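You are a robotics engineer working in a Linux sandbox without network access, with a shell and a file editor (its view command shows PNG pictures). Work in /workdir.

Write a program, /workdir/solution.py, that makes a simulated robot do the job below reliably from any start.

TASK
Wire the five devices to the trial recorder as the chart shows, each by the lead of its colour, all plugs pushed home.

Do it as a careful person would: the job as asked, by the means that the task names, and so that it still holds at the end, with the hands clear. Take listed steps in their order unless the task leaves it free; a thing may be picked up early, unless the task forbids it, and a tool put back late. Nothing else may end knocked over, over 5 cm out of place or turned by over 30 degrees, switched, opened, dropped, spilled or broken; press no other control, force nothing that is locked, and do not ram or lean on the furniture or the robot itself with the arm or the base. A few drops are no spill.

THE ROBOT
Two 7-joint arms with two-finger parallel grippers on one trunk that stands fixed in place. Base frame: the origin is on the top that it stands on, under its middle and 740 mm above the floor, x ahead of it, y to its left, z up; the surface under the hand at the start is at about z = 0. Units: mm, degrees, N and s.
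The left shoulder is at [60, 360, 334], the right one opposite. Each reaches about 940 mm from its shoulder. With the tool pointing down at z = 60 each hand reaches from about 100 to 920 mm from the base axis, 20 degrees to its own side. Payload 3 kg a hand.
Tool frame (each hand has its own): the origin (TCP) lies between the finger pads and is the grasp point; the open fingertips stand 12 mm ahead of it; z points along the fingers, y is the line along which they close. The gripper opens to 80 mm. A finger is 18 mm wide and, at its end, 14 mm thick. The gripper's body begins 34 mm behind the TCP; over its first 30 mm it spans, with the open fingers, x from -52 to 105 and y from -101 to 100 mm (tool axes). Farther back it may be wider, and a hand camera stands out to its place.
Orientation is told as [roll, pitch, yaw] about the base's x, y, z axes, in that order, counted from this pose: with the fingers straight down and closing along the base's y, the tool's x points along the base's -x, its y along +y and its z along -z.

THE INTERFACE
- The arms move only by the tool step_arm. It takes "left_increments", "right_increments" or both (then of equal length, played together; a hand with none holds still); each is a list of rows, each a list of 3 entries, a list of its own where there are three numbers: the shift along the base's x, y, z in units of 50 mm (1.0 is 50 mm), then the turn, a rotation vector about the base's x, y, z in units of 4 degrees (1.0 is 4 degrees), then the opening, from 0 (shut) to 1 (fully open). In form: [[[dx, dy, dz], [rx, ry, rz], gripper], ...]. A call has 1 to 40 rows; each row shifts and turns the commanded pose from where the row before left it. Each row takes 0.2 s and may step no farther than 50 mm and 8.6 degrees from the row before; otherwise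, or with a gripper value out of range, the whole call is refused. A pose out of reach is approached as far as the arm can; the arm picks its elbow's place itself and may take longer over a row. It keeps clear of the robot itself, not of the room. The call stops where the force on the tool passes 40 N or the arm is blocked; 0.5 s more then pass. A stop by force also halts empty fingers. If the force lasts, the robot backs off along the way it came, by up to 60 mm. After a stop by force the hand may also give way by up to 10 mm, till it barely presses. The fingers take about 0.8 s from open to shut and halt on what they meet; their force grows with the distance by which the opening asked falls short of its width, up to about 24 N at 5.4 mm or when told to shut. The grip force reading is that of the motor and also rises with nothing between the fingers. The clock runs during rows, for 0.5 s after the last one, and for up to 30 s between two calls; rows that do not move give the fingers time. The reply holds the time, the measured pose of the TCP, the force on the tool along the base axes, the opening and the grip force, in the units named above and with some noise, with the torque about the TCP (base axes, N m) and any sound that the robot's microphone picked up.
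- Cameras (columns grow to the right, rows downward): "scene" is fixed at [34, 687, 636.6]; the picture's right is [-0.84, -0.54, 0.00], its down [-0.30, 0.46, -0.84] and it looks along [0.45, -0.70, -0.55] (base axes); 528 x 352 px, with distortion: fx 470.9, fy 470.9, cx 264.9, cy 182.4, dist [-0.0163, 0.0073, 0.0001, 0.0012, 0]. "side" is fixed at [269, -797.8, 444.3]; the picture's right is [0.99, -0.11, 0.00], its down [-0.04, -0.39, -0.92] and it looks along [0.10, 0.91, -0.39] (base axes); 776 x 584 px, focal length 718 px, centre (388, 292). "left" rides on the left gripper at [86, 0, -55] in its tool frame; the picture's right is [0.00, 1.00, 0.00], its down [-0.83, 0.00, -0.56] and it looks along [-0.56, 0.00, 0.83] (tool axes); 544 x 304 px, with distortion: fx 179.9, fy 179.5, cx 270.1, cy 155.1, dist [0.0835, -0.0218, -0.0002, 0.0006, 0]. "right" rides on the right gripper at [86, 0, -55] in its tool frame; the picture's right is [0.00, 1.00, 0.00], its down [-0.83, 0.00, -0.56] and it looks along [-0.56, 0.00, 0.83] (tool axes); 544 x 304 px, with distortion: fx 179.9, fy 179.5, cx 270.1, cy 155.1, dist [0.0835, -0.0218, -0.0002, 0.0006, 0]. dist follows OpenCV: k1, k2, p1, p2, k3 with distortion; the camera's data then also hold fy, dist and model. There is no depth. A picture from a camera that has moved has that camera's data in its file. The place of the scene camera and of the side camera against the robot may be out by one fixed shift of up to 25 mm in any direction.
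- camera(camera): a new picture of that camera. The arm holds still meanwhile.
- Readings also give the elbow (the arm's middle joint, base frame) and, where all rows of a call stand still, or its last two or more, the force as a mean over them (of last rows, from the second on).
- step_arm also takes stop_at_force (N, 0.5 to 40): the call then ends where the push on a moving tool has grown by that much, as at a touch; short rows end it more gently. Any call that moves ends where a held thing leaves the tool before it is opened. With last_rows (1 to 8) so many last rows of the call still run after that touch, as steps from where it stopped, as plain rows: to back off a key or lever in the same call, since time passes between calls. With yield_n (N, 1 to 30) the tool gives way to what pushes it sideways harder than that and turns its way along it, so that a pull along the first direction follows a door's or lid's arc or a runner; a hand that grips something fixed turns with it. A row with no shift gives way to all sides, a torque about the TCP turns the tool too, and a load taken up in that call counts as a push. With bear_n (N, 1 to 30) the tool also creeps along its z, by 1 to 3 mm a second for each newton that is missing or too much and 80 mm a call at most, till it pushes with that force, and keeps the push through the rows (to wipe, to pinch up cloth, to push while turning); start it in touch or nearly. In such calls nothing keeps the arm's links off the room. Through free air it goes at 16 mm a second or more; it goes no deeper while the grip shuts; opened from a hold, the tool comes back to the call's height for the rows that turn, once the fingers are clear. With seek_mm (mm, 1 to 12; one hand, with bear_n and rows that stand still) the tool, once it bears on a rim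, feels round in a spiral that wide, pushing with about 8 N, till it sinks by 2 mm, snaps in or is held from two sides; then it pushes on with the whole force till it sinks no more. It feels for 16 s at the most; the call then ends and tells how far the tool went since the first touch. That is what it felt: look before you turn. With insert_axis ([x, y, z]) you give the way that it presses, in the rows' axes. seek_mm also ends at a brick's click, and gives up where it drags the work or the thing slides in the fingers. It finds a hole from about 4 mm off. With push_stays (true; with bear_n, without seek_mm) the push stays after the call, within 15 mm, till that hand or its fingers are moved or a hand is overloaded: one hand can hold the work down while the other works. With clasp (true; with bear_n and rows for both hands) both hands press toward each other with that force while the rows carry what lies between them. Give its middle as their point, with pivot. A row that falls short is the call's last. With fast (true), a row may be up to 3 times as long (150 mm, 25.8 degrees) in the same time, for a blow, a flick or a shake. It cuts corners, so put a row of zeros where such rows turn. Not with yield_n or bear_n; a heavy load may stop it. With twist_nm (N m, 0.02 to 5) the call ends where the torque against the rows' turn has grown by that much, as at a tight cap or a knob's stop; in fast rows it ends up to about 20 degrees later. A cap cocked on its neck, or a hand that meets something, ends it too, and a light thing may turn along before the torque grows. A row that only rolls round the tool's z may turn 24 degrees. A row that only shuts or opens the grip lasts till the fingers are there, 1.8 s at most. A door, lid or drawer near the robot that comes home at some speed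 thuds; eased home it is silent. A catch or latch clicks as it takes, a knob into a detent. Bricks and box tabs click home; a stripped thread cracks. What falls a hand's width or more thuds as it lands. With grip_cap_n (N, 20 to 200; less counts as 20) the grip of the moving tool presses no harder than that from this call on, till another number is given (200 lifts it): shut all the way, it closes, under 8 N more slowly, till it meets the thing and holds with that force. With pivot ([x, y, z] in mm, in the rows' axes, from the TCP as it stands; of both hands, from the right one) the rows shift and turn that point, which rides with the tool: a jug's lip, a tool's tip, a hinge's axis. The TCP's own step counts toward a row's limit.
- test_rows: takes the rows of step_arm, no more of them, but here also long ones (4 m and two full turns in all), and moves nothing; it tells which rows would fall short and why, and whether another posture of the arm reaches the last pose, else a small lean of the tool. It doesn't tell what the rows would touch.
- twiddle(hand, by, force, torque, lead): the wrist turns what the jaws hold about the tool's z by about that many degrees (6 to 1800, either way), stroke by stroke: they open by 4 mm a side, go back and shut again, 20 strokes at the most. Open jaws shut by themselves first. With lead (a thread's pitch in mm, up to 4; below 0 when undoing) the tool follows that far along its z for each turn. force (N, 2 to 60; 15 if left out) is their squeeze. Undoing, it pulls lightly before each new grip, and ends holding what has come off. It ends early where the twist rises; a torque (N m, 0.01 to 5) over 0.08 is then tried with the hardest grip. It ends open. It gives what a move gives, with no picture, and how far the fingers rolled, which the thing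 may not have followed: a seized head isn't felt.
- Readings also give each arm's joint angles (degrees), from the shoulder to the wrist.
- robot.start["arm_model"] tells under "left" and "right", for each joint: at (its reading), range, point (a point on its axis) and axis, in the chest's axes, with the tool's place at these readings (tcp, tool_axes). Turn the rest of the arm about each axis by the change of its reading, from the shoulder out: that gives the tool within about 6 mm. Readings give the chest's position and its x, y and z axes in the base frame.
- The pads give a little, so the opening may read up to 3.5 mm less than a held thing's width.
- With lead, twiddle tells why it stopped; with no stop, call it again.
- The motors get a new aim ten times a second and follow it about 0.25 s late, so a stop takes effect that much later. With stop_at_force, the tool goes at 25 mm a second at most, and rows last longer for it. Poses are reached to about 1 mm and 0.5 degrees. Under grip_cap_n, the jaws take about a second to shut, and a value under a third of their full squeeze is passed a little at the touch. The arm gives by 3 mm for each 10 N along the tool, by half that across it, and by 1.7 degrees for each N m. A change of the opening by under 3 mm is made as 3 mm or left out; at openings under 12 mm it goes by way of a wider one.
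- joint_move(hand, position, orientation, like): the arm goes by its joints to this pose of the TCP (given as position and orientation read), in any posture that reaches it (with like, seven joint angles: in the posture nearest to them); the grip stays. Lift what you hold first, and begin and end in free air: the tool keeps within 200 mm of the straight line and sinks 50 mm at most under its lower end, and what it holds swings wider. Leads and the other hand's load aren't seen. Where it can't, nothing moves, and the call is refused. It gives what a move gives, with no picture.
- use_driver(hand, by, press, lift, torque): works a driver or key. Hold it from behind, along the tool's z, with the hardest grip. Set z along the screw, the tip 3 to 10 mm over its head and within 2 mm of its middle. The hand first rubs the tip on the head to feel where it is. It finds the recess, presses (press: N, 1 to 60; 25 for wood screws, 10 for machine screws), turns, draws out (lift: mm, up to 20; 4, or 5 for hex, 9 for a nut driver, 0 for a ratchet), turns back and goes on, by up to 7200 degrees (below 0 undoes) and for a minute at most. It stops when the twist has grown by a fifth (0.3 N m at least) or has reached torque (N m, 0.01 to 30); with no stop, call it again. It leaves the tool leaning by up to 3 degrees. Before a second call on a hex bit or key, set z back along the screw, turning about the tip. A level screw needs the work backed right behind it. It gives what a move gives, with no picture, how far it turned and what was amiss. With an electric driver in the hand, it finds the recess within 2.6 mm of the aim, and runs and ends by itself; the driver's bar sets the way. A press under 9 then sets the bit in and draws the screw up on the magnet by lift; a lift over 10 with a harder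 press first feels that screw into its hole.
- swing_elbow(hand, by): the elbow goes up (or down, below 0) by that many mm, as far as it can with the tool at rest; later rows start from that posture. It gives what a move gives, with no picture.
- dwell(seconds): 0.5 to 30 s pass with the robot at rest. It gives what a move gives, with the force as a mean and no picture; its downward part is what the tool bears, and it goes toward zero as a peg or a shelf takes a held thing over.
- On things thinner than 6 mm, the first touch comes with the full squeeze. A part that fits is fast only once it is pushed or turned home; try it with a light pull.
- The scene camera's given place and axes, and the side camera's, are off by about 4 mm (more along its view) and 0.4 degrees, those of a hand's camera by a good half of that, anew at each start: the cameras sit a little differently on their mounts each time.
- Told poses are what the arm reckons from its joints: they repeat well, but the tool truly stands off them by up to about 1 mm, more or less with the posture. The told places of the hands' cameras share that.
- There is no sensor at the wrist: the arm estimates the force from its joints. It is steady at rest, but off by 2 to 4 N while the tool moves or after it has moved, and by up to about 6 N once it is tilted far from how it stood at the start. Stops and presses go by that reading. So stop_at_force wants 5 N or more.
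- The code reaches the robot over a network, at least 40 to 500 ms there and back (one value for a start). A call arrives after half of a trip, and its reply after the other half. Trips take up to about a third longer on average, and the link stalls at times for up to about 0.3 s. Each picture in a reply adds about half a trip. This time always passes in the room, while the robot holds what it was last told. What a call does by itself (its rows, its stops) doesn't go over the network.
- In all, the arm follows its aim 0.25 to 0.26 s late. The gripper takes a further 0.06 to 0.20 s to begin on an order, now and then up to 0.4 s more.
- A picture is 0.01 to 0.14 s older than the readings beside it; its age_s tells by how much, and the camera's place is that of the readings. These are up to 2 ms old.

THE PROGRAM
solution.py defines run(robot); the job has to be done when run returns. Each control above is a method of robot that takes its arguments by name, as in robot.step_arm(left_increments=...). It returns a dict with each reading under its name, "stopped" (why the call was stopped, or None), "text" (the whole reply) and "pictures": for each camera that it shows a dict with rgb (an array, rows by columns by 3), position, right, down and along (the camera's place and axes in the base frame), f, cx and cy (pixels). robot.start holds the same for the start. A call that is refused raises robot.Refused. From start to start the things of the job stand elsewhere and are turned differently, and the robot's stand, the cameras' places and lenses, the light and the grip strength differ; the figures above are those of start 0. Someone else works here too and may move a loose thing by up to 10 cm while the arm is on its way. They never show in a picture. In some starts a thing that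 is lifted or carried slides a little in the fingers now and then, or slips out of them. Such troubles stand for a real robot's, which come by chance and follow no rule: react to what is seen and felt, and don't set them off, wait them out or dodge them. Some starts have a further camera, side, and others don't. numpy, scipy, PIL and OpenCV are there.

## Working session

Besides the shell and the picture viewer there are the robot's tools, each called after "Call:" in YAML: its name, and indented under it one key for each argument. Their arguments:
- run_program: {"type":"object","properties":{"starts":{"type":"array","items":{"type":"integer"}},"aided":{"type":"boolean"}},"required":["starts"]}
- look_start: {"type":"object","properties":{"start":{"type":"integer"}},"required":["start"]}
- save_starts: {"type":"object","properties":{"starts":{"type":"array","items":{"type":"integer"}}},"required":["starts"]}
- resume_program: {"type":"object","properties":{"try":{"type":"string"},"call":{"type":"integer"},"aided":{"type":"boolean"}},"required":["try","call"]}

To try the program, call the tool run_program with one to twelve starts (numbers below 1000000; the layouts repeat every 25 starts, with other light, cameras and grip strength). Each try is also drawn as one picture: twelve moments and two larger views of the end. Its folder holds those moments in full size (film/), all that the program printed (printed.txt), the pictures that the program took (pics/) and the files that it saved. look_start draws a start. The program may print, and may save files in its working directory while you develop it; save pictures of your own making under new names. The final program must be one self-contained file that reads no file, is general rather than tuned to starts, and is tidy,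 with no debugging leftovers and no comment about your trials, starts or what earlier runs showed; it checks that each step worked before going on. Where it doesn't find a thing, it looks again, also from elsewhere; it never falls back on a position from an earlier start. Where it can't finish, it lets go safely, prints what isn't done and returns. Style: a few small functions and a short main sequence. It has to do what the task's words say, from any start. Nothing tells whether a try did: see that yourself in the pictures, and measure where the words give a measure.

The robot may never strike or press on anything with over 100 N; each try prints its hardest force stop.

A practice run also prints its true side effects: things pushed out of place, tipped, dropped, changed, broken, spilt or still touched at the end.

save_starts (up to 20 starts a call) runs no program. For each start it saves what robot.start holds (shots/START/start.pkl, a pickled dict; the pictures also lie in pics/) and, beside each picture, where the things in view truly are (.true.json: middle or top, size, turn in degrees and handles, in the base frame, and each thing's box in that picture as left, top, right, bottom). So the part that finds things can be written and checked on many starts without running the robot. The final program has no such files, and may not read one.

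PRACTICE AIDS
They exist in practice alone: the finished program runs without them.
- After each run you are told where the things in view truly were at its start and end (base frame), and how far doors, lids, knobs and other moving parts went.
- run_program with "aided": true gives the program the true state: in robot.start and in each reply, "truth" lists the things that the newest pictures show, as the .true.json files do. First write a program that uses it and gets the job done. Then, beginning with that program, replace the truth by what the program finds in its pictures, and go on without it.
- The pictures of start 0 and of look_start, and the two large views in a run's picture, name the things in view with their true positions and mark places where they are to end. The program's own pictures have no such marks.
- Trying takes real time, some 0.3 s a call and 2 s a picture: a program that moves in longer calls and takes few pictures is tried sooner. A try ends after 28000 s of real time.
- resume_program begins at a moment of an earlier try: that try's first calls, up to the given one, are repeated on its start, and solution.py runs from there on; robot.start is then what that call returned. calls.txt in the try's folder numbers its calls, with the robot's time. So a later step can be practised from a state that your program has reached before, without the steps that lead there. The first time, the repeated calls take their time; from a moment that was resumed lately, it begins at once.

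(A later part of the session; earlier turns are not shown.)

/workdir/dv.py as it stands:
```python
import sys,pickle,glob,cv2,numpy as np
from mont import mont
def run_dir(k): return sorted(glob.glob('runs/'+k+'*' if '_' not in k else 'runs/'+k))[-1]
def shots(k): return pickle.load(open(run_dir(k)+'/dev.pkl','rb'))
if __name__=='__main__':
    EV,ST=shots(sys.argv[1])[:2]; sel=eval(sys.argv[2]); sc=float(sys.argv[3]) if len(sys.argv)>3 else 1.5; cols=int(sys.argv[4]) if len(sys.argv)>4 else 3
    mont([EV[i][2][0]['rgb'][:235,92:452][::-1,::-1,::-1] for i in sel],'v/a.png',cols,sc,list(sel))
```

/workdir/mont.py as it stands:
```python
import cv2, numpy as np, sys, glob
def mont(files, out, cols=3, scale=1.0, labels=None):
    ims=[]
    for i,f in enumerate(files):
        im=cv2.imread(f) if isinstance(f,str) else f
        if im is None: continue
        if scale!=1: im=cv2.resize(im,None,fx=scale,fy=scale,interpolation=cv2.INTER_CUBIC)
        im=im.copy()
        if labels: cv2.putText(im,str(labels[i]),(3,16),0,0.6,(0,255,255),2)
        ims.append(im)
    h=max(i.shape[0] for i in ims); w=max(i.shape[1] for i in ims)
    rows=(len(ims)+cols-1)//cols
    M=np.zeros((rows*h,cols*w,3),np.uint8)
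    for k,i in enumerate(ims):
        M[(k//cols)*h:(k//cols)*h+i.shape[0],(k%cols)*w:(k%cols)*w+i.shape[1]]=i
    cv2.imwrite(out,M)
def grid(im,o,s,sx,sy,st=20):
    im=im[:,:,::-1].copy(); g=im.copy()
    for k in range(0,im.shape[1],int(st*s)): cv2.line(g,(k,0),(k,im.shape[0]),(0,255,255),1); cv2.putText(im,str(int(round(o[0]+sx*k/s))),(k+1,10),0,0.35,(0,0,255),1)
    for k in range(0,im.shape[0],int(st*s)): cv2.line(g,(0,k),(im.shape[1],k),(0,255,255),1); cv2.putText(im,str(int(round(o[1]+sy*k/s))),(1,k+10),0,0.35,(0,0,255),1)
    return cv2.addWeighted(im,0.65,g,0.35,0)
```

```bash
cd /workdir && cat p2.py
```

```text
# ---------------------------------------------------------------- moving

class Hand:
    """One arm with its gripper and its camera."""

    def __init__(self, robot, side):
        self.robot, self.side, self.sign = robot, side, 1 if side == "left" else -1
        self.reply, self.opening, self.camera, self.heard = robot.start, 80.0, CAMERA_AT, ""

    def read(self, name):
        return np.array(self.reply[f"{self.side}_{name}"], float)

    @property
    def at(self):
        return self.read("position")

    @property
    def pose(self):
        return Pose(self.at, Rotation.from_euler("xyz", self.read("orientation"), degrees=True).as_matrix() @ DOWN)

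    def play(self, steps, **options):
        """Runs these (shift, turn) steps and tells whether nothing stopped them."""
        rows = [[(shift / 50).tolist(), (turn / 4).tolist(), self.opening / 80] for shift, turn in steps]
        for first in range(0, len(rows), 40):
            self.reply = self.robot.step_arm(**{f"{self.side}_increments": rows[first:first + 40]}, **options)
            self.heard += self.reply.get("heard", "")
            if self.reply["stopped"]:
                return False
        return True

    def go(self, *poses, step=45, **options):
        steps = []
        for start, end in zip((self.pose, *poses), poses):
            shift, turn = end.at - start.at, Rotation.from_matrix(end.axes @ start.axes.T).as_rotvec(degrees=True)
            count = int(max(np.linalg.norm(shift) / step, np.linalg.norm(turn) / 8)) + 1
            steps += [(shift / count, turn / count)] * count + [STILL]
        return self.play(steps + [STILL], **options)

    def shift(self, by, **options):
        return self.play([(np.array(by, float), np.zeros(3)), STILL, STILL], **options)

    def set_opening(self, opening):
        self.opening = float(opening)
        self.play([STILL] * 3)

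    def place(self, picture, pose):
        return View(picture, pose.at + pose.axes @ self.camera, CAMERA_AXES @ pose.axes.T)

    def shoot(self):
        return self.robot.camera(camera=self.side)["pictures"][self.side], self.pose

    def look(self):
        return self.place(*self.shoot())

    def unfold(self, pose):
        """Goes to a pose in free air by the joints, in the posture most like the arm's first one."""
        angles = Rotation.from_matrix(pose.axes @ DOWN).as_euler("xyz", degrees=True)
        try:
            self.reply = self.robot.joint_move(hand=self.side, position=pose.at.tolist(), orientation=angles.tolist(),
                                               like=self.robot.start[f"{self.side}_joint angles"])
        except self.robot.Refused:
            return
        self.play([STILL] * 2)

    def rise(self, x, y, z=280, lean=-20):
        """Goes to a place over the hand's own side of the table."""
        pose = Pose(np.array([x, self.sign * y, z], float), attitude(0, lean))
        self.go(pose)
        if z > 250 and abs(self.read("joint angles")[[2, 4]]).max() > 55:
            self.unfold(pose)

    def strain(self, pose):
        """A cost for poses too near the shoulder, too far from it, or with the wrist turned too far."""
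        arm = pose.at - 207 * pose.axes[:, 2] - [60, 360 * self.sign, 334]
        cost = 7 * np.maximum(0, 295 - np.hypot(arm[..., 0], arm[..., 1])) + 0.05 * abs(arm[..., 1])
        cost += 20 * np.maximum(0, np.linalg.norm(arm, axis=-1) - 750)
        return cost + 8 * np.maximum(0, abs(pose.yaw - bearing(arm.T).T) - 110)


def hand_points(opening):
    """Points all over the gripper, in the tool's axes."""
    side = opening / 2
    finger = np.r_[sheet([-9, 0, 9], [side, side + 14], [12, 0, -12]).reshape(-1, 3),
                   sheet([-9, 9], side + 30, [-14, -22]).reshape(-1, 3)]
    return np.r_[finger, finger * [1, -1, 1], GRIPPER_BODY]


GRIPPER_BODY = np.concatenate([sheet(*axes).reshape(-1, 3) for axes in (
    ([-25, 25], np.linspace(-102, 102, 11), [-34, -64, -94]), ([-52, -38], [-20, 0, 20], [-34, -52, -70, -88, -104]),
    ([70, 105], [-25, 25], [-50, -80]), ([-45, 45], [-45, 0, 45], [-130, -180]))])


def clearance(points, boxes):
    """The least distance of these points from boxes given by middle, axes and half size."""
    middles, axes, halves = boxes
    inside = np.einsum("bij,pbj->pbi", axes, points[:, None] - middles)
    return (abs(inside) - halves).max(2).min()


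# ---------------------------------------------------------------- the state of the job

def sockets_for(colour):
    return [socket for socket in SOCKETS if CHART[socket.label] == colour]


def on_table(chart, points):
    """The values of a map of the table under these points."""
    cells = (points[..., :2] - TABLE[0, 0, :2]) / 2
    return map_coordinates(chart, np.moveaxis(cells, -1, 0), order=1)


class Bench:
    """The row of sockets, which of them hold a plug, and the plugs that still lie loose."""

    def __init__(self, row):
        self.row, self.filled, self.loose, self.views, self.cords = row, [], [], [], {}
        self.home = {}      # for each plug that snapped in: how far out it looked just after
        self.tried = []     # the grasps that have not led to a plug in a socket

    def mouth(self, socket):
        return self.row + [0, socket.along, SOCKET_HEIGHT]

    def seat(self, socket):
        return self.mouth(socket) - [BODY / 2, 0, 0]

    def free(self, colour):
        return [socket for socket in sockets_for(colour) if socket not in self.filled]

    def others(self, plug):
        return [other for other in self.loose if other.colour != plug.colour or np.linalg.norm(other.at - plug.at) > 12]

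    def obstacles(self, plug):
        boxes = [(box.mean(0) + self.row, np.eye(3), np.ptp(box, axis=0) / 2) for box in FITTINGS]
        boxes += [(self.mouth(s) - [22, 0, 0], np.eye(3), [22, 10, 8]) for s in self.filled]
        boxes += [(other.at, turned(other.yaw), np.array([BODY, *KIND[other.colour][:2]]) / 2) for other in self.others(plug)]
        return [np.array(part) for part in zip(*boxes)]

    def visible(self, view):
        """The pixels in which a loose plug could show."""
        hidden = view.cover([corners(*box) for box in FITTINGS[:4] + self.row])
        for socket in self.filled:
            hidden |= view.cover(solids(CHART[socket.label], self.seat(socket), 0)[:2], 2)
        hidden[FINGER_ROW:] = True
        return ~hidden

    def standing_out(self, view, socket):
        """How far the socket's plug stands out of it, or None if there is no plug in it."""
        colour, seat = CHART[socket.label], self.seat(socket)
        outs = np.arange(-5, KIND[colour].tip + 14, 0.5)
        draw = comparison(view, np.ones(view.rgb.shape[:2], bool), colour, seat - [KIND[colour].tip / 2, 0, 0])
        fits = [agreement(*draw(seat - [out, 0, 0], 0)) for out in outs]
        out = outs[np.argmax(fits)]
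        return out if max(fits) > 0.55 and out < KIND[colour].tip + 3 else None

    def check_sockets(self, views):
        """Notes which sockets hold a plug, and strikes off the plugs that are no longer home."""
        outs = {s: self.standing_out(min(views, key=lambda v: np.linalg.norm(v.at - self.seat(s))), s) for s in SOCKETS}
        self.filled = [socket for socket in SOCKETS if outs[socket] is not None]
        first = {s: outs[s] if out is None else out for s, out in self.home.items() if s in self.filled}
        self.home = {s: out for s, out in first.items() if outs[s] <= min(out + 2, 4.5)}

    def find_loose(self, views):
        self.loose = []
        for colour in KIND:
            seen = [plug for view in views if self.free(colour) for plug in find_plugs(view, self.visible(view), colour)]
            seen.sort(key=lambda plug: np.linalg.norm(plug.view.at - plug.at) / 500 - plug.fit)
            apart = [a for i, a in enumerate(seen) if all(np.linalg.norm(a.at - b.at) > 17 for b in seen[:i])]
            self.loose += apart[:len(self.free(colour))]
        self.views = views
        self.map_cords(views)

    def map_cords(self, views):
        """For each lead, a map of where its cord lies or hangs, as far as all these views agree."""
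        heights = np.arange(3, 34, 6)
        votes = {colour: np.full((len(heights), *TABLE.shape[:2]), np.nan, np.float32) for colour in KIND}
        for view in views:
            visible, close = self.visible(view), view.at[2] < 200
            grow = 5 if close else 2
            plugs = view.cover([solid for plug in self.loose for solid in solids(*plug[:3])], grow)
            places = [view.project(TABLE + height * UP).astype(np.float32) for height in heights]
            for colour, mask in view.masks.items():
                seen = 2 * cv2.medianBlur(mask, 5) - 0.7 if close else mask * (2.5 if colour == "black" else 6) - 0.3
                seen = cv2.dilate(seen.clip(0, 1), np.ones((3, 3) if close else (2, 2)))
                own = view.cover([solid for plug in self.loose if plug.colour == colour for solid in solids(*plug[:3])], grow)
                seen[~visible | own | plugs & (colour == "black")] = np.nan
                beneath = np.where(plugs & (seen < 0.5), np.nan, seen)
                for layer, uv, height in zip(votes[colour], places, heights):
                    vote = cv2.remap(beneath if height < 6 else seen, uv, None, cv2.INTER_NEAREST, borderValue=np.nan)
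                    np.fmin(layer, vote, out=layer)
        self.cords = {colour: np.nan_to_num(layers[:1 if len(self.free(colour)) == 2 else None]).max(0)
                      for colour, layers in votes.items()}

    def clutter(self, plug, with_own_cord=False):
        """A map of what else there is on the table."""
        chart = np.max([cord for colour, cord in self.cords.items() if with_own_cord or colour != plug.colour], 0)
        seated = [(CHART[socket.label], self.seat(socket), 0) for socket in self.filled]
        for other in self.others(plug) + seated:
            for solid in solids(*other[:3]):
                cells = (solid[:, 1::-1] - TABLE[0, 0, 1::-1]) / 2
                cv2.fillConvexPoly(chart, cv2.convexHull(cells.round().astype(np.int32)), 1)
        return chart

    def course(self, colour):
        """Points along the line on which a lead will lie once both of its plugs are in."""
        a, b = (self.mouth(socket) - [45, 0, 0] for socket in sockets_for(colour))
        bend = (a + b) / 2 - [np.sqrt(190 ** 2 - ((a - b)[1] / 2) ** 2), 0, 0]
        return np.r_[np.linspace(a, bend, 20), np.linspace(bend, b, 20)][:, :2]

    def shuts_in(self, socket, plug):
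        """Whether a plug in this socket would keep the fingers from this loose one."""
        return plug.at[0] > self.row[0] - 80 and abs(plug.at[1] - self.mouth(socket)[1]) < 38


# ---------------------------------------------------------------- choosing a grasp

def pinch(between, yaw, lean):
    """The pose whose fingers close on this point with their tips just off the table."""
    height = 12 * np.cos(np.radians(lean)) + 9 * np.sin(np.radians(lean)) + min(1.5, between[2] / 4)
    axes = attitude(yaw, lean)
    return Pose(between + axes[:, 2] * (height - between[2]) / axes[2, 2], axes)


def lane(bench, pose, height=75):
    """The pose raised and drawn back to where the hand can move along the row and turn."""
    x = bench.row[0] - 66 - min(70, abs(pose.yaw))
    return Pose(np.array([min(pose.at[0], x), pose.at[1], height]), pose.axes)


def handles(plug):
    """Where a plug can be held: the point, the heading and width there, the distance from the
    body's front, and the hand's turns against that heading and its leans that will do."""
    for hold in (11, 16, 21, 26):
        skews = (0, -12, 12, -28, 28, 180) if hold == 16 else (0, -12, 12)
        yield plug.at - (hold - BODY / 2) * heading(plug.yaw), plug.yaw, KIND[plug.colour].width, hold, skews, (10, 16, 22, 27)
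    for at, yaw, hold in trace_cord(plug):
        yield at, yaw, CORD, hold, (0, -25, 25, -50, 50, 180), (6,)


def crowding(chart, pose, width, opening):
    """A cost for cords under the fingers, and a higher one for a cord that crosses between them."""
    def strips(along, across):
        return on_table(chart, np.array([sheet(along, side * across, 10) for side in (1, -1)]) @ pose.axes.T + pose.at)

    under = strips(np.linspace(-11, 11, 9), np.linspace(width / 2, opening / 2 + 14, 12)).mean()
    crossing = strips(np.linspace(-13, 13, 14), width / 2 + np.array([3, 5, 7])).max((1, 2)).min()
    return 300 * np.tanh(under / 0.15) + 500 * crossing


def grasps(bench, plug, hands):
    """All ways to take this plug that keep the hand clear of everything rigid, each with a cost."""
    boxes, charts = bench.obstacles(plug), {own: bench.clutter(plug, own) for own in (False, True)}
    for between, along, width, hold, skews, leans in handles(plug):
        for skew, lean, spare in product(skews, leans, (6, 13)):
            yaw, slant = wrap(along + skew), abs(np.sin(np.radians(skew)))
            pose, opening = pinch(between, yaw, lean), max(13, width + spare + 34 * slant)
            points = hand_points(opening) @ pose.axes.T + pose.at
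            above = points + 20 * UP
            room = clearance(np.r_[points, above, above + (lane(bench, pose).at - pose.at - 20 * UP) / 2], boxes)
            if room < 2 or abs(yaw) > 100:
                continue
            cost = crowding(charts[width != CORD], pose, width, opening) * (3 if width == CORD else 1)
            cost += 250 * slant + 12 * max(0, 7 - room) + 2 * lean + 3 * abs(hold - 16) - 3 * spare
            cost += max(0, abs(yaw) - 45) + 200 * (skew == 180) + 100 * (width == CORD)
            cost += 250 * sum(np.linalg.norm(old.pose.at - pose.at) < 6 for old in bench.tried)
            for hand in hands:
                yield Grasp(cost + hand.strain(pose), hand, plug, pose, skew, lean, hold, width, opening, None, False)


def seated_pose(bench, grasp, socket):
    """Where the hand stands when the plug that it took is home in this socket."""
    rise = grasp.pose.at[2] - grasp.plug.at[2]
    back = grasp.hold + rise * np.tan(np.radians(grasp.lean))
    return Pose(bench.mouth(socket) + [-back, 0, rise], attitude(0, grasp.lean))


def cheapest(options):
    return min(options, default=None, key=lambda option: option.cost)


def best_grasp(bench, ways, socket, direct=True):
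    """The best of these ways for a plug that is meant for this socket."""
    moves = sum(CHART[socket.label] == old.plug.colour and not old.direct for old in bench.tried)
    options = [way._replace(cost=way.cost + 500 + 100 * moves, socket=socket) for way in ways]
    for way in ways:
        if direct and way.skew != 180 and way.width != CORD and way.lean >= socket.lean and way.hold >= socket.hold:
            cost = way.cost + way.hand.strain(seated_pose(bench, way, socket))
            options.append(way._replace(cost=cost, socket=socket, direct=True))
    return cheapest(options)


# ---------------------------------------------------------------- choosing the next plug

def burial(bench, colour, plug):
    """A cost for what the finished lead of this colour would do to a loose plug of another."""
    distance = np.linalg.norm(bench.course(colour) - plug.at[:2], axis=1).min()
    shut_in = any(bench.shuts_in(socket, plug) for socket in bench.free(colour))
    return 400 * shut_in + 300 * np.clip((45 - distance) / 25, 0, 1)


def lead_costs(bench):
    """For each lead, what it costs to do it next; one that is begun is to be finished first."""
    colours = [colour for colour in KIND if bench.free(colour)]
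    harm = {(a, b): sum(burial(bench, a, plug) for plug in bench.loose if plug.colour == b) for a, b in permutations(colours, 2)}
    costs = dict.fromkeys(colours, np.inf)
    for order in permutations(colours):
        costs[order[0]] = min(costs[order[0]], sum(harm[pair] for pair in combinations(order, 2)))
    return {colour: cost + 1500 * len(bench.free(colour)) + 100 * sum(old.plug.colour == colour for old in bench.tried)
            for colour, cost in costs.items()}


def end_cost(bench, plug, socket):
    """A cost for dragging the lead's other plug along, or for crossing over it."""
    for other in bench.others(plug):
        if other.colour == plug.colour:
            side, goal = np.sign(plug.at[1] - other.at[1]), bench.mouth(socket)[1]
            crossed = socket != max(sockets_for(plug.colour), key=lambda s: side * s.along)
            over = np.clip(45 - side * (goal - other.at[1]), 0, 100)
            return 900 * crossed + 5 * over + 0.6 * abs(goal - plug.at[1]) + 400 * bench.shuts_in(socket, other)
    return 0


def choose(bench, hands):
    """The next grasp: on the plug whose turn it is, or first on one that it would shut in."""
    costs, options = lead_costs(bench), []
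    ways = [list(grasps(bench, plug, hands)) for plug in bench.loose]
    for plug, found in zip(bench.loose, ways):
        for socket in bench.free(plug.colour) if found else ():
            grasp = best_grasp(bench, found, socket)
            options.append(grasp._replace(cost=grasp.cost + costs[plug.colour] + end_cost(bench, plug, socket)))
    grasp = cheapest(options)
    for plug, found in zip(bench.loose, ways):
        if found and grasp.direct and plug is not grasp.plug and bench.shuts_in(grasp.socket, plug):
            socket = min(bench.free(plug.colour), key=lambda s: abs(bench.mouth(s)[1] - plug.at[1]))
            rescue = best_grasp(bench, found, socket, direct=False)
            if rescue.cost < 1100:
                return rescue
    return grasp


def free_spot(bench, hands, grasp):
    """A bare place near the plug and well away from the row, from which a hand can bring it to its socket."""
    plug, leaning = grasp.plug, attitude(0, max(10, grasp.socket.lean))
    cost = 3000 * cv2.GaussianBlur(bench.clutter(plug), (0, 0), 9) + np.linalg.norm(TABLE - plug.at, axis=2)
    cost += 8 * np.maximum(0, TABLE[..., 0] - bench.row[0] + 115) + 0.3 * np.linalg.norm(TABLE - bench.mouth(grasp.socket), axis=2)
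    cost += np.min([hand.strain(Pose(TABLE, leaning)) + hand.strain(Pose(bench.seat(grasp.socket), leaning)) for hand in hands], 0)
    for colour in KIND:
        if colour != plug.colour and len(bench.free(colour)) <= len(bench.free(plug.colour)) and bench.free(colour):
            distance = np.linalg.norm(TABLE[:, :, None, :2] - bench.course(colour), axis=3).min(2)
            cost += 2 * np.maximum(0, 45 - distance)
    return TABLE[np.unravel_index(cost.argmin(), cost.shape)]


def way_out(bench, grasp):
    """The pose in which the held plug has been drawn back from under all that lies over it."""
    plug, tip = grasp.plug, BODY / 2 + KIND[grasp.plug.colour].tip
    depths = np.arange(-4, grasp.hold + KIND[plug.colour].tip, 2.0)
    front = sheet(tip - depths, [-14, -7, 0, 7, 14], 0) @ turned(plug.yaw) + plug.at
    covered = depths[on_table(bench.clutter(plug), front).max(1) > 0.5]
    back = np.clip(covered.max(initial=0) + 8, 90 * (grasp.hold > 70), 110)
    return grasp.pose.moved(6 * UP - back * heading(grasp.pose.yaw - grasp.skew * (grasp.skew == 180 or grasp.width == CORD)))
```

```bash
cd /workdir && cat p3.py; cat dev.py; cat mk.sh
```

```text
# ---------------------------------------------------------------- handling one plug

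def hover(bench, grasp):
    """Brings the hand over the grasp, with the plug in sight of its camera."""
    hand, ahead = grasp.hand, heading(grasp.pose.yaw)
    at = grasp.pose.at + max(0, (grasp.plug.at - grasp.pose.at) @ ahead - 35) * ahead
    pose = lane(bench, Pose(at, attitude(grasp.pose.yaw, max(10, grasp.lean))))
    hand.opening = grasp.opening
    hand.go(Pose(pose.at + 70 * UP, attitude(grasp.pose.yaw)), pose)
    if np.linalg.norm(hand.at - pose.at) > 4 and not hand.reply["stopped"]:
        hand.unfold(pose)


def aim(bench, grasp):
    """Corrects the grasp from a close look; None if the plug isn't there any more."""
    hand, plug = grasp.hand, grasp.plug
    for _ in range(3):
        hover(bench, grasp)
        if grasp.hold > 110:
            return grasp
        view = hand.look()
        seen = fit_plug(view, bench.visible(view), plug.colour, grasp.plug.at)
        if seen.fit < 0.7 or np.linalg.norm(seen.at - plug.at) > 12:
            return None
        bench.loose = bench.others(plug) + [seen]
        bench.map_cords(bench.views + [view])
        hovered, grasp = grasp, best_grasp(bench, list(grasps(bench, seen, [hand])), grasp.socket, grasp.direct)
        if grasp is None or abs(wrap(seen.yaw - hovered.plug.yaw)) < 20:
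            return grasp
    return None


def tip_over(grasp):
    """Nudges a plug that lies on its narrow side so that it falls flat."""
    hand = grasp.hand
    hand.set_opening(36)
    pose, side = hand.pose, heading(grasp.pose.yaw + 90) * (1 if grasp.pose.yaw > 0 else -1)
    hand.go(pose.moved(11 * side + 7 * UP), pose.moved(31 * side + 19 * UP), step=4, **GENTLY)


def take(bench, grasp):
    """Takes the plug and lifts it. Gives the grasp as it came out, or None with the hand empty."""
    hand, pose, kind = grasp.hand, grasp.pose, KIND[grasp.plug.colour]
    hand.opening = grasp.opening
    hand.go(lane(bench, pose), pose.moved(20 * UP), step=25)
    hand.go(pose, step=8, stop_at_force=14)
    if np.linalg.norm(hand.at - pose.at) < 4:
        hand.set_opening(0)
        width = hand.read("grip_width")
        if max(1.2, grasp.width - 2.8) < width < (5.6 if grasp.width == CORD else grasp.width - 0.5 * kind.round):
            grasp = grasp._replace(pose=Pose(hand.at, pose.axes))
            out = way_out(bench, grasp)
            if hand.go(out, lane(bench, out, 90 if grasp.direct else 25 if grasp.hold > 70 else 45), step=20, **GENTLY):
                return grasp
            hand.go(Pose(np.r_[(hand.at + pose.at)[:2] / 2, pose.at[2] + 3], pose.axes), step=10, **GENTLY)
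        elif grasp.width != CORD and abs(width - kind.height + 0.7) < 1.2 and not kind.round:
            tip_over(grasp)
    let_go(bench, hand, grasp.opening)
    return None


def let_go(bench, hand, opening):
    """Opens the fingers and rises; if they catch on a cord, goes down again and tries further aside."""
    hand.set_opening(opening)
    low = hand.pose.moved([-6, 0, 22])
    for aside in ([0, 0, 0], [-40, 40, 0], [-40, -40, 0]):
        if hand.go(low.moved(aside), lane(bench, low.moved(aside), 130), step=25, stop_at_force=8):
            return
        hand.go(lane(bench, low, 55), step=25, **GENTLY)
        hand.set_opening(0 if hand.opening else opening)


def lay(bench, grasp, spot):
    """Lays the plug down on this spot, turned toward the row as far as the wrist allows."""
    hand, flip = grasp.hand, 180 * (grasp.skew == 180)
    yaw = -80 * np.sign(grasp.plug.yaw) if flip else 0
    between = spot - (grasp.hold - BODY / 2) * heading(yaw + flip) + min(grasp.width / 2, grasp.plug.at[2]) * UP
    pose = pinch(between, yaw, grasp.lean)
    if grasp.hold > 70:
        pose = Pose(np.r_[hand.at[:2], pose.at[2]], hand.pose.axes)
    elif not hand.go(lane(bench, pose, max(hand.at[2], 45)), step=20, **GENTLY):
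        pose = lane(bench, Pose(0.8 * hand.at + 0.2 * grasp.pose.at, hand.pose.axes), pose.at[2])
    hand.go(pose.moved(2 * UP), step=10, **GENTLY)
    let_go(bench, hand, grasp.width + 10)


def push(hand, limit):
    """Pushes toward the row in small steps, giving way sideways; True once the plug snaps."""
    while "snap" not in hand.reply.get("heard", ""):
        force = hand.read("ft_force")
        if force[0] < -28 or hand.at[0] > limit or not hand.shift([2.5, *(0.2 * force[1:])]):
            return "snap" in hand.reply.get("heard", "")
    return True


def plug_in(bench, grasp):
    """Carries the plug to its socket, feels it in and pushes; False if it is still in the hand."""
    hand, socket, kind = grasp.hand, grasp.socket, KIND[grasp.plug.colour]
    seated = seated_pose(bench, grasp, socket)
    ready = seated.moved([-kind.tip - 6, 0, 0])
    if not hand.go(lane(bench, ready, 90), lane(bench, ready, ready.at[2]), step=20, **GENTLY):
        return False
    hand.go(ready, step=20)
    hand.go(ready)
    if hand.read("grip_width") < kind.width - 4:
        return False
    hand.play([STILL] * 2, bear_n=14, seek_mm=5, insert_axis=[1, 0, 0])
    engaged = hand.at[0] > seated.at[0] - kind.tip + 2.5 and np.linalg.norm((hand.at - seated.at)[1:]) < 4.5
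    snapped = push(hand, seated.at[0] + 7) if engaged else "snap" in hand.reply.get("heard", "")
    hand.shift([0.3 * min(hand.read("ft_force")[0], 0), 0, 0])
    if not (engaged or snapped):
        hand.go(ready.moved([-4, 0, 0]), lane(bench, ready), step=15)
        return False
    if snapped:
        bench.home[socket] = None
    let_go(bench, hand, kind.width + 12)
    return True


def press_home(bench, hands, socket):
    """Pushes a plug that sits in its socket from behind, the fingers on either side of its sleeve."""
    stop = Pose(bench.mouth(socket) + [-44, 0, 6], attitude(0, 22))
    hand = min(hands, key=lambda h: h.strain(stop))
    behind = stop.moved([-KIND[CHART[socket.label]].tip / 2 - 6, 0, 0])
    make_way(hands, hand)
    hand.opening = 24
    hand.go(lane(bench, behind, 150), lane(bench, behind), step=25)
    if hand.go(behind, step=10, **GENTLY):
        hand.set_opening(10)
        hand.go(stop, step=5, stop_at_force=6)
        if push(hand, stop.at[0] + 4) or abs(hand.at[0] - stop.at[0]) < 2:
            bench.home[socket] = None
        hand.go(behind, step=10)
    let_go(bench, hand, 24)


def handle(bench, hands, grasp):
    """Plugs the chosen plug in, or else lays it where it can be taken better."""
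    make_way(hands, grasp.hand)
    aimed = aim(bench, grasp)
    bench.tried.append(aimed or grasp)
    held = aimed and take(bench, aimed)
    if held and held.direct and plug_in(bench, held):
        bench.tried = [old for old in bench.tried if old.plug.colour != held.plug.colour]
    elif held:
        lay(bench, held, free_spot(bench, hands, held))


# ---------------------------------------------------------------- the main sequence

def make_way(hands, busy):
    for hand in hands:
        if hand is not busy:
            hand.rise(410, 440, 300)


def look_for_row(hands):
    """Calibrates the cameras on pictures taken along the row, and finds the row in them."""
    shots = {hand: [] for hand in hands}
    for x, z in ((430, 125), (400, 140), (370, 125)):
        for hand in hands:
            make_way(hands, hand)
            hand.rise(x - 30, 330)
            shots[hand].append(hand.shoot())
            for y in (330, 190, 50):
                hand.rise(x, y, z, 5)
                shots[hand].append(hand.shoot())
            hand.camera = CAMERA_AT + camera_offset([shot[0] for shot in shots[hand]])
        row = find_row([hand.place(*shot) for hand in hands for shot in shots[hand][-3:]])
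        if row is not None:
            return row
    return None


def look_over(hands, outlook):
    for hand in sorted(hands, key=lambda h: h.at[2]):
        hand.opening = 80.0
        hand.rise(*outlook)
    return [hand.look() for hand in hands]


def survey(bench, hands):
    """Finds all ten plugs, from further places if need be, and checks that the seated ones are still home."""
    views, seated = look_over(hands, OUTLOOKS[0]), len(bench.home)
    bench.check_sockets(views)
    if any("pop" in hand.heard for hand in hands) and len(bench.home) == seated:
        bench.home.clear()
    for hand in hands:
        hand.heard = ""
    bench.find_loose(views)
    for outlook in OUTLOOKS[1:]:
        if len(bench.filled) + len(bench.loose) < len(SOCKETS):
            bench.find_loose(bench.views + look_over(hands, outlook))


def run(robot):
    hands = [Hand(robot, "left"), Hand(robot, "right")]
    row = look_for_row(hands)
    if row is None:
        print("Not done: the sockets were not found, so nothing is wired.")
        return
    bench = Bench(row)
    survey(bench, hands)
    for _ in range(26):
        unsure = [socket for socket in bench.filled if socket not in bench.home]
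        if unsure:
            press_home(bench, hands, unsure[0])
        elif bench.loose and (grasp := choose(bench, hands)):
            handle(bench, hands, grasp)
        else:
            break
        survey(bench, hands)
    for socket in SOCKETS:
        if socket not in bench.home:
            print(f"Not done: the {CHART[socket.label]} plug is not home in the {socket.unit}'s {socket.label} socket.")


# ---- development hooks
import pickle as _pk, time as _time
_LOG = open("dev.txt", "w"); _EV = []; _N = [0]
def _say(*a): print(*a, file=_LOG, flush=True)
def _f(v): return "(" + ",".join("%.1f" % x for x in v) + ")"
_B = []
def _crowd(g): return crowding(_B[0].clutter(g.plug, g.width != CORD), g.pose, g.width, g.opening)
def _g(g):
    if g is None: return "None"
    return "%s %s %s yaw%.0f fit%.2f skew%d lean%d hold%d op%.0f c%d cost%.0f -> %s" % (g.hand.side, g.plug.colour, _f(g.plug.at[:2]), g.plug.yaw, g.plug.fit, g.skew, g.lean, g.hold, g.opening, _crowd(g), g.cost, ("" if g.direct else "~") + g.socket.unit[:3] + g.socket.label)
def _wrap(name, after):
    f = globals()[name]
    def w(*a, **k):
        r = f(*a, **k); after(r, *a); return r
    globals()[name] = w
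_play = Hand.play
def _p(self, steps, **o):
    ok = _play(self, steps, **o); r = self.reply; _N[0] += 1
    if not ok or "heard" in r or len(steps) == 3 and steps[0][0].any():
        _say("   .t%.0f" % r["t"], _f(self.at), "F", _f(self.read("ft_force")), "w", self.read("grip_width"), r.get("heard", ""), (r["stopped"] or "")[:70])
    return ok
Hand.play = _p
_shoot = Hand.shoot
def _s(self):
    r = _shoot(self); _EV.append(("shot", self.side, (r[0], *r[1]), self.camera)); return r
Hand.shoot = _s
def _sv(r, b, *a):
    _B[:] = [b]
    _say("SURVEY pic%d t%.0f" % (len(_EV) - len(b.views), a[0][0].reply["t"]), "home", len(b.home), "filled", len(b.filled), " ".join("%s(%.0f,%.0f,%.0f)" % (p.colour[:3], *p.at[:2], p.yaw) for p in b.loose))
    _say("  out", *sorted(o for o in _OUT if "None" not in o)); _OUT.clear()
    if len(b.views) > 2: _say(" * views%d found%d" % (len(b.views), len(b.loose) + len(b.filled)))
    _ST.append((len(_EV) - len(b.views), b.row, [SOCKETS.index(s) for s in b.filled], [SOCKETS.index(s) for s in b.home]))
_ST = []
_wrap("survey", _sv)
_wrap("look_for_row", lambda r, h: _say("ROW", r, [_f(CAMERA_AXES @ (x.camera - CAMERA_AT)) for x in h]))
_wrap("aim", lambda r, b, g: (_say(" plan", _g(g)), _say(" aim pic%d" % (len(_EV) - 1), _g(r))))
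_wrap("take", lambda r, b, g: _say(" take", r and r.direct, g.hand.read("grip_width")))
_wrap("plug_in", lambda r, b, g: _say(" plug_in", r, "seated at", _f(seated_pose(b, g, g.socket).at), "HOME" if g.socket in b.home else "NOT HOME"))
_wrap("lay", lambda r, b, g, s: _say(" LAY", _f(s)))
_wrap("press_home", lambda r, b, h, s: _say(" PRESS", s.unit, s.label, s in b.home))
_wrap("tip_over", lambda r, g: _say(" * TIP"))
_wrap("way_out", lambda r, b, g: np.linalg.norm(r.at - g.pose.at) > 15 and _say(" * back%d" % np.linalg.norm(r.at - g.pose.at)))
_IH = []
_un = Hand.unfold
def _u(self, p):
    _say(" * unfold%d" % p.at[2]); _un(self, p)
Hand.unfold = _u
_st = Bench.standing_out
def _sto(self, v, s):
    r = _st(self, v, s); _OUT.append("%s%s:%s" % (s.unit[0], s.label[:3], r)); return r
Bench.standing_out = _sto
_OUT = []
_so = Hand.set_opening
def _o(self, o):
    _so(self, o)
    if o == 0: _say("   grip", _f(self.at), "w", self.read("grip_width"), "F", _f(self.read("ft_force")))
Hand.set_opening = _o
_run = run
def run(robot):
    t = _time.time()
    try: _run(robot)
    finally:
        _pk.dump((_EV, _ST, _IH), open("dev.pkl", "wb")); print("cycles", len(_ST), "calls", _N[0], "real %.0f" % (_time.time() - t))
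#!/bin/bash
cd /workdir; cat p1.py p2.py p3.py > prog.py
if [ "$1" = final ]; then cp prog.py solution.py; else cat prog.py dev.py > solution.py; fi
python -c "import prog"
```

```bash
cd /workdir; cat sm.py top.py rp.py; ls runs | tail -30; nproc; free -g
```

```text
import sys,re,glob
def summary(d,skip_ok=True):
    out=[];cur=None
    for l in open(d+'/dev.txt'):
        l=l.rstrip()
        if l.startswith('ROW'): continue
        if l.startswith('SURVEY'):
            m=l.split(); cur=['p%s h%s/%s'%(m[1][3:],m[4],m[6])]; out.append(cur); continue
        if cur is None: continue
        if l.startswith(' plan'): plan=l.split()
        elif l.startswith(' aim'):
            m=l.split()
            if m[2]=='None': cur.append('AIMFAIL '+' '.join([plan[1][0],plan[2][:3],re.sub(r'\.\d','',plan[3]),plan[4],plan[8]]))
            else: cur.append(' '.join([m[2][0],m[3][:3],re.sub(r'\.\d','',m[4]),m[5].replace('yaw','y'),m[7].replace('skew','s'),m[8].replace('lean','l'),m[9].replace('hold','h'),m[11],m[-1]]))
        elif l.startswith('   grip'): cur.append('w'+l.split()[3])
        elif l.startswith(' take'):
            if l.split()[1]=='None': cur.append('NOTAKE')
        elif l.startswith(' plug_in'): cur.append('ok' if l.endswith(') HOME') else 'NOSNAP' if 'True' in l else 'NOTIN')
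        elif l.startswith(' LAY'): cur.append('lay'+re.sub(r'\.\d|,0.0','',l.split()[1]))
        elif l.startswith(' PRESS'): cur.append(l.strip())
        elif l.startswith(' *'): cur.append(l.strip()[2:])
        elif l.startswith('   .t'):
            if 'pop' in l: cur.append('POP')
            if 'thud' in l: cur.append('THUD')
            if 'stopped' in l and 'sank' not in l: cur.append('!'+l.split('): ')[-1][4:9].replace(' ','_')+re.sub(r'\.\d','',l.split()[1]))
    return out
if __name__=='__main__':
  for a in sys.argv[1:]:
    for d in sorted(glob.glob('runs/'+a),key=lambda d:int(re.findall(r'\d+',d)[-1])):
        print('==',d); n=0; line=''
        for c in summary(d):
            if c[-1]=='ok' and all(x.startswith(('back','unfold2')) for x in c[3:-1]) and c[2][0]=='w' and c[1][1]==' ': line+=' '+c[1].split()[-1]+('*' if int(c[1].split()[-2][1:])>150 else ''); continue
            if line: print('  ok:'+line); line=''
            print(' '.join(c))
        if line: print('  ok:'+line)
# orthographic top views of surveys: python top.py 013_start3:last 013_start9:40 ...
from prog import *
import sys
from dv import shots
def view(e):
    pic,at,axes=e[2]; return View(pic,at+axes@e[3],CAMERA_AXES@axes.T)
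def top(EV,k,row,S=1.0,x0=160,half=430):
    G=sheet(np.arange(row[0]+10,x0,-1/S),np.arange(row[1]+half+20,row[1]-half+20,-1/S),8)
    V=[view(e) for e in EV[k:k+2]]; V.sort(key=lambda v:-v.at[1])
    a,b=[v.sample(v.rgb,G) for v in V]; m=(G[...,1]>(V[0].at[1]+V[1].at[1])/2)[...,None]
    a=a*(170/np.median(a.reshape(-1,3),0)); b=b*(170/np.median(b.reshape(-1,3),0))
    return np.ascontiguousarray(np.where(m,a,b).clip(0,255).astype(np.uint8)[...,::-1])
if __name__=='__main__':
    ims=[]; args=sys.argv[1:]; cols=2; S=.9
    if args[0].isdigit(): cols=int(args.pop(0)); S={1:1.4,2:.9,3:.62,4:.5}[cols]
    for a in args:
        run,ks=a.split(':'); EV,ST=shots(run)[:2]
        sel=[s for s in ST] if ks=='all' else [ST[-1] if k=='last' else [s for s in ST if s[0]<=int(k)][-1] for k in ks.split(',')]
        for st in sel:
            im=top(EV,st[0],st[1],S,st[1][0]-340); cv2.putText(im,'%s:%d'%(run.split('start')[-1],st[0]),(4,im.shape[0]-6),0,.55,(0,0,255),2); ims.append(im)
    h=min(i.shape[0] for i in ims); w=min(i.shape[1] for i in ims); ims=[cv2.copyMakeBorder(i[:h,:w],1,1,1,1,0) for i in ims]
    while len(ims)%cols: ims.append(0*ims[0])
    cv2.imwrite('v/a.png',np.vstack([np.hstack(ims[i:i+cols]) for i in range(0,len(ims),cols)]))
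# replay a survey offline:  python rp.py 012_start0 pic
from prog import *
import prog,sys,time
from dv import shots
from mont import mont
class R: start={}
hands=[Hand(R,'left'),Hand(R,'right')]
def view(e): 
    pic,at,axes=e[2]; return View(pic,at+axes@e[3],CAMERA_AXES@axes.T)
def state(run,k):
    EV,ST=shots(run)[:2]; st=[s for s in ST if s[0]<=k][-1]
    b=Bench(st[1]); b.home={SOCKETS[i]:None for i in st[3]}
    V=[view(e) for e in EV[st[0]:st[0]+2]]; b.check_sockets(V); b.find_loose(V); return b,V,EV
def g_(g): return g and "%s %s (%.0f,%.0f) yaw%.0f skew%d lean%d hold%d op%.0f cost%.0f -> %s" % (g.hand.side, g.plug.colour, *g.plug.at[:2], g.plug.yaw, g.skew, g.lean, g.hold, g.opening, g.cost, ("" if g.direct else "~")+g.socket.unit[:3] + g.socket.label)
def one(b,p):
    w=list(grasps(b,p,hands)); return cheapest([best_grasp(b,w,s) for s in b.free(p.colour)]) if w else None
def draw(v,b,gs,plugs,spots=(),S=3):
    im=cv2.resize(v.rgb[:,:,::-1],None,fx=S,fy=S,interpolation=cv2.INTER_CUBIC)
    P=lambda p:((v.project(p)+.5)*S).astype(np.int32)
    for p in plugs:
        for s in solids(*p[:3])[:2]: cv2.polylines(im,[cv2.convexHull(P(s))],True,(0,255,255),1)
        for at,y,_ in trace_cord(p): cv2.circle(im,tuple(map(int,P(at))),2,(255,255,255),-1)
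    for g in gs:
        if g:
            for sg in (1,-1):
                q=np.array([[-9,g.opening/2*sg,12],[9,g.opening/2*sg,12],[9,(g.opening/2+14)*sg,12],[-9,(g.opening/2+14)*sg,12]])@g.pose.axes.T+g.pose.at
                cv2.polylines(im,[P(q)],True,(255,0,255),2)
    for s in spots: cv2.drawMarker(im,tuple(map(int,P(s))),(0,0,0),0,14,2)
    return im[:235*S,92*S:452*S][::-1,::-1]
def cmap(b,y):
    im=np.full((*TABLE.shape[:2],3),255.)
    for c,col in dict(green=(0,200,0),blue=(255,0,0),orange=(0,160,255),red=(0,0,255),black=(0,0,0)).items():
        m=b.cords[c][...,None]; im=im*(1-m)+m*np.array(col)
    j=int(np.clip((y+560)/2,135,425)); return cv2.resize(im[10:186,j-135:j+135][::-1,::-1].astype(np.uint8),None,fx=4,fy=4,interpolation=0)
if __name__=='__main__':
    ims=[]
    for a in sys.argv[1:]:
        run,k=a.split(':'); k=int(k); b,V,EV=state(run,k); t=time.time()
        if EV[k][2][1][2]<200:
            v=view(EV[k]); c=EV[k][2][1]; p=min(b.loose,key=lambda p:np.linalg.norm((p.at-c)[:2])); p=fit_plug(v,b.visible(v),p.colour,p.at); b.loose=b.others(p)+[p]; b.map_cords(V+[v]); g=one(b,p)
            print(a,p.fit,g_(g)); ims.append(draw(v,b,[g],[p])); ims.append(cmap(b,p.at[1])); continue
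        gs=[one(b,p) for p in b.loose]; print('  CHOICE',g_(choose(b,hands)),{k:int(v) for k,v in lead_costs(b).items()})
        print(a,'%.1fs'%(time.time()-t),'home',{s.unit[0]+s.label:o for s,o in b.home.items()})
        for g in gs: print('   ',g_(g))
        v=view(EV[k]); ims.append(draw(v,b,gs,b.loose,[free_spot(b,hands,g) for g in gs if g and not g.direct])); ims.append(cmap(b,v.at[1]))
    mont(ims,'v/a.png',4 if len(ims)>6 else 2,0.45 if len(ims)>6 else 0.7)
011_start4
012_start0
012_start8
013_start0
013_start1
013_start10
013_start11
013_start2
013_start3
013_start4
013_start5
013_start6
013_start7
013_start8
013_start9
014_start0
015_start2
016_start11
017_start0
017_start1
017_start10
017_start11
017_start12
017_start13
017_start14
017_start2
017_start4
017_start5
017_start6
017_start7
2
               total        used        free      shared  buff/cache   available
Mem:               3           0           3           0           0           3
Swap:              0           0           0
```

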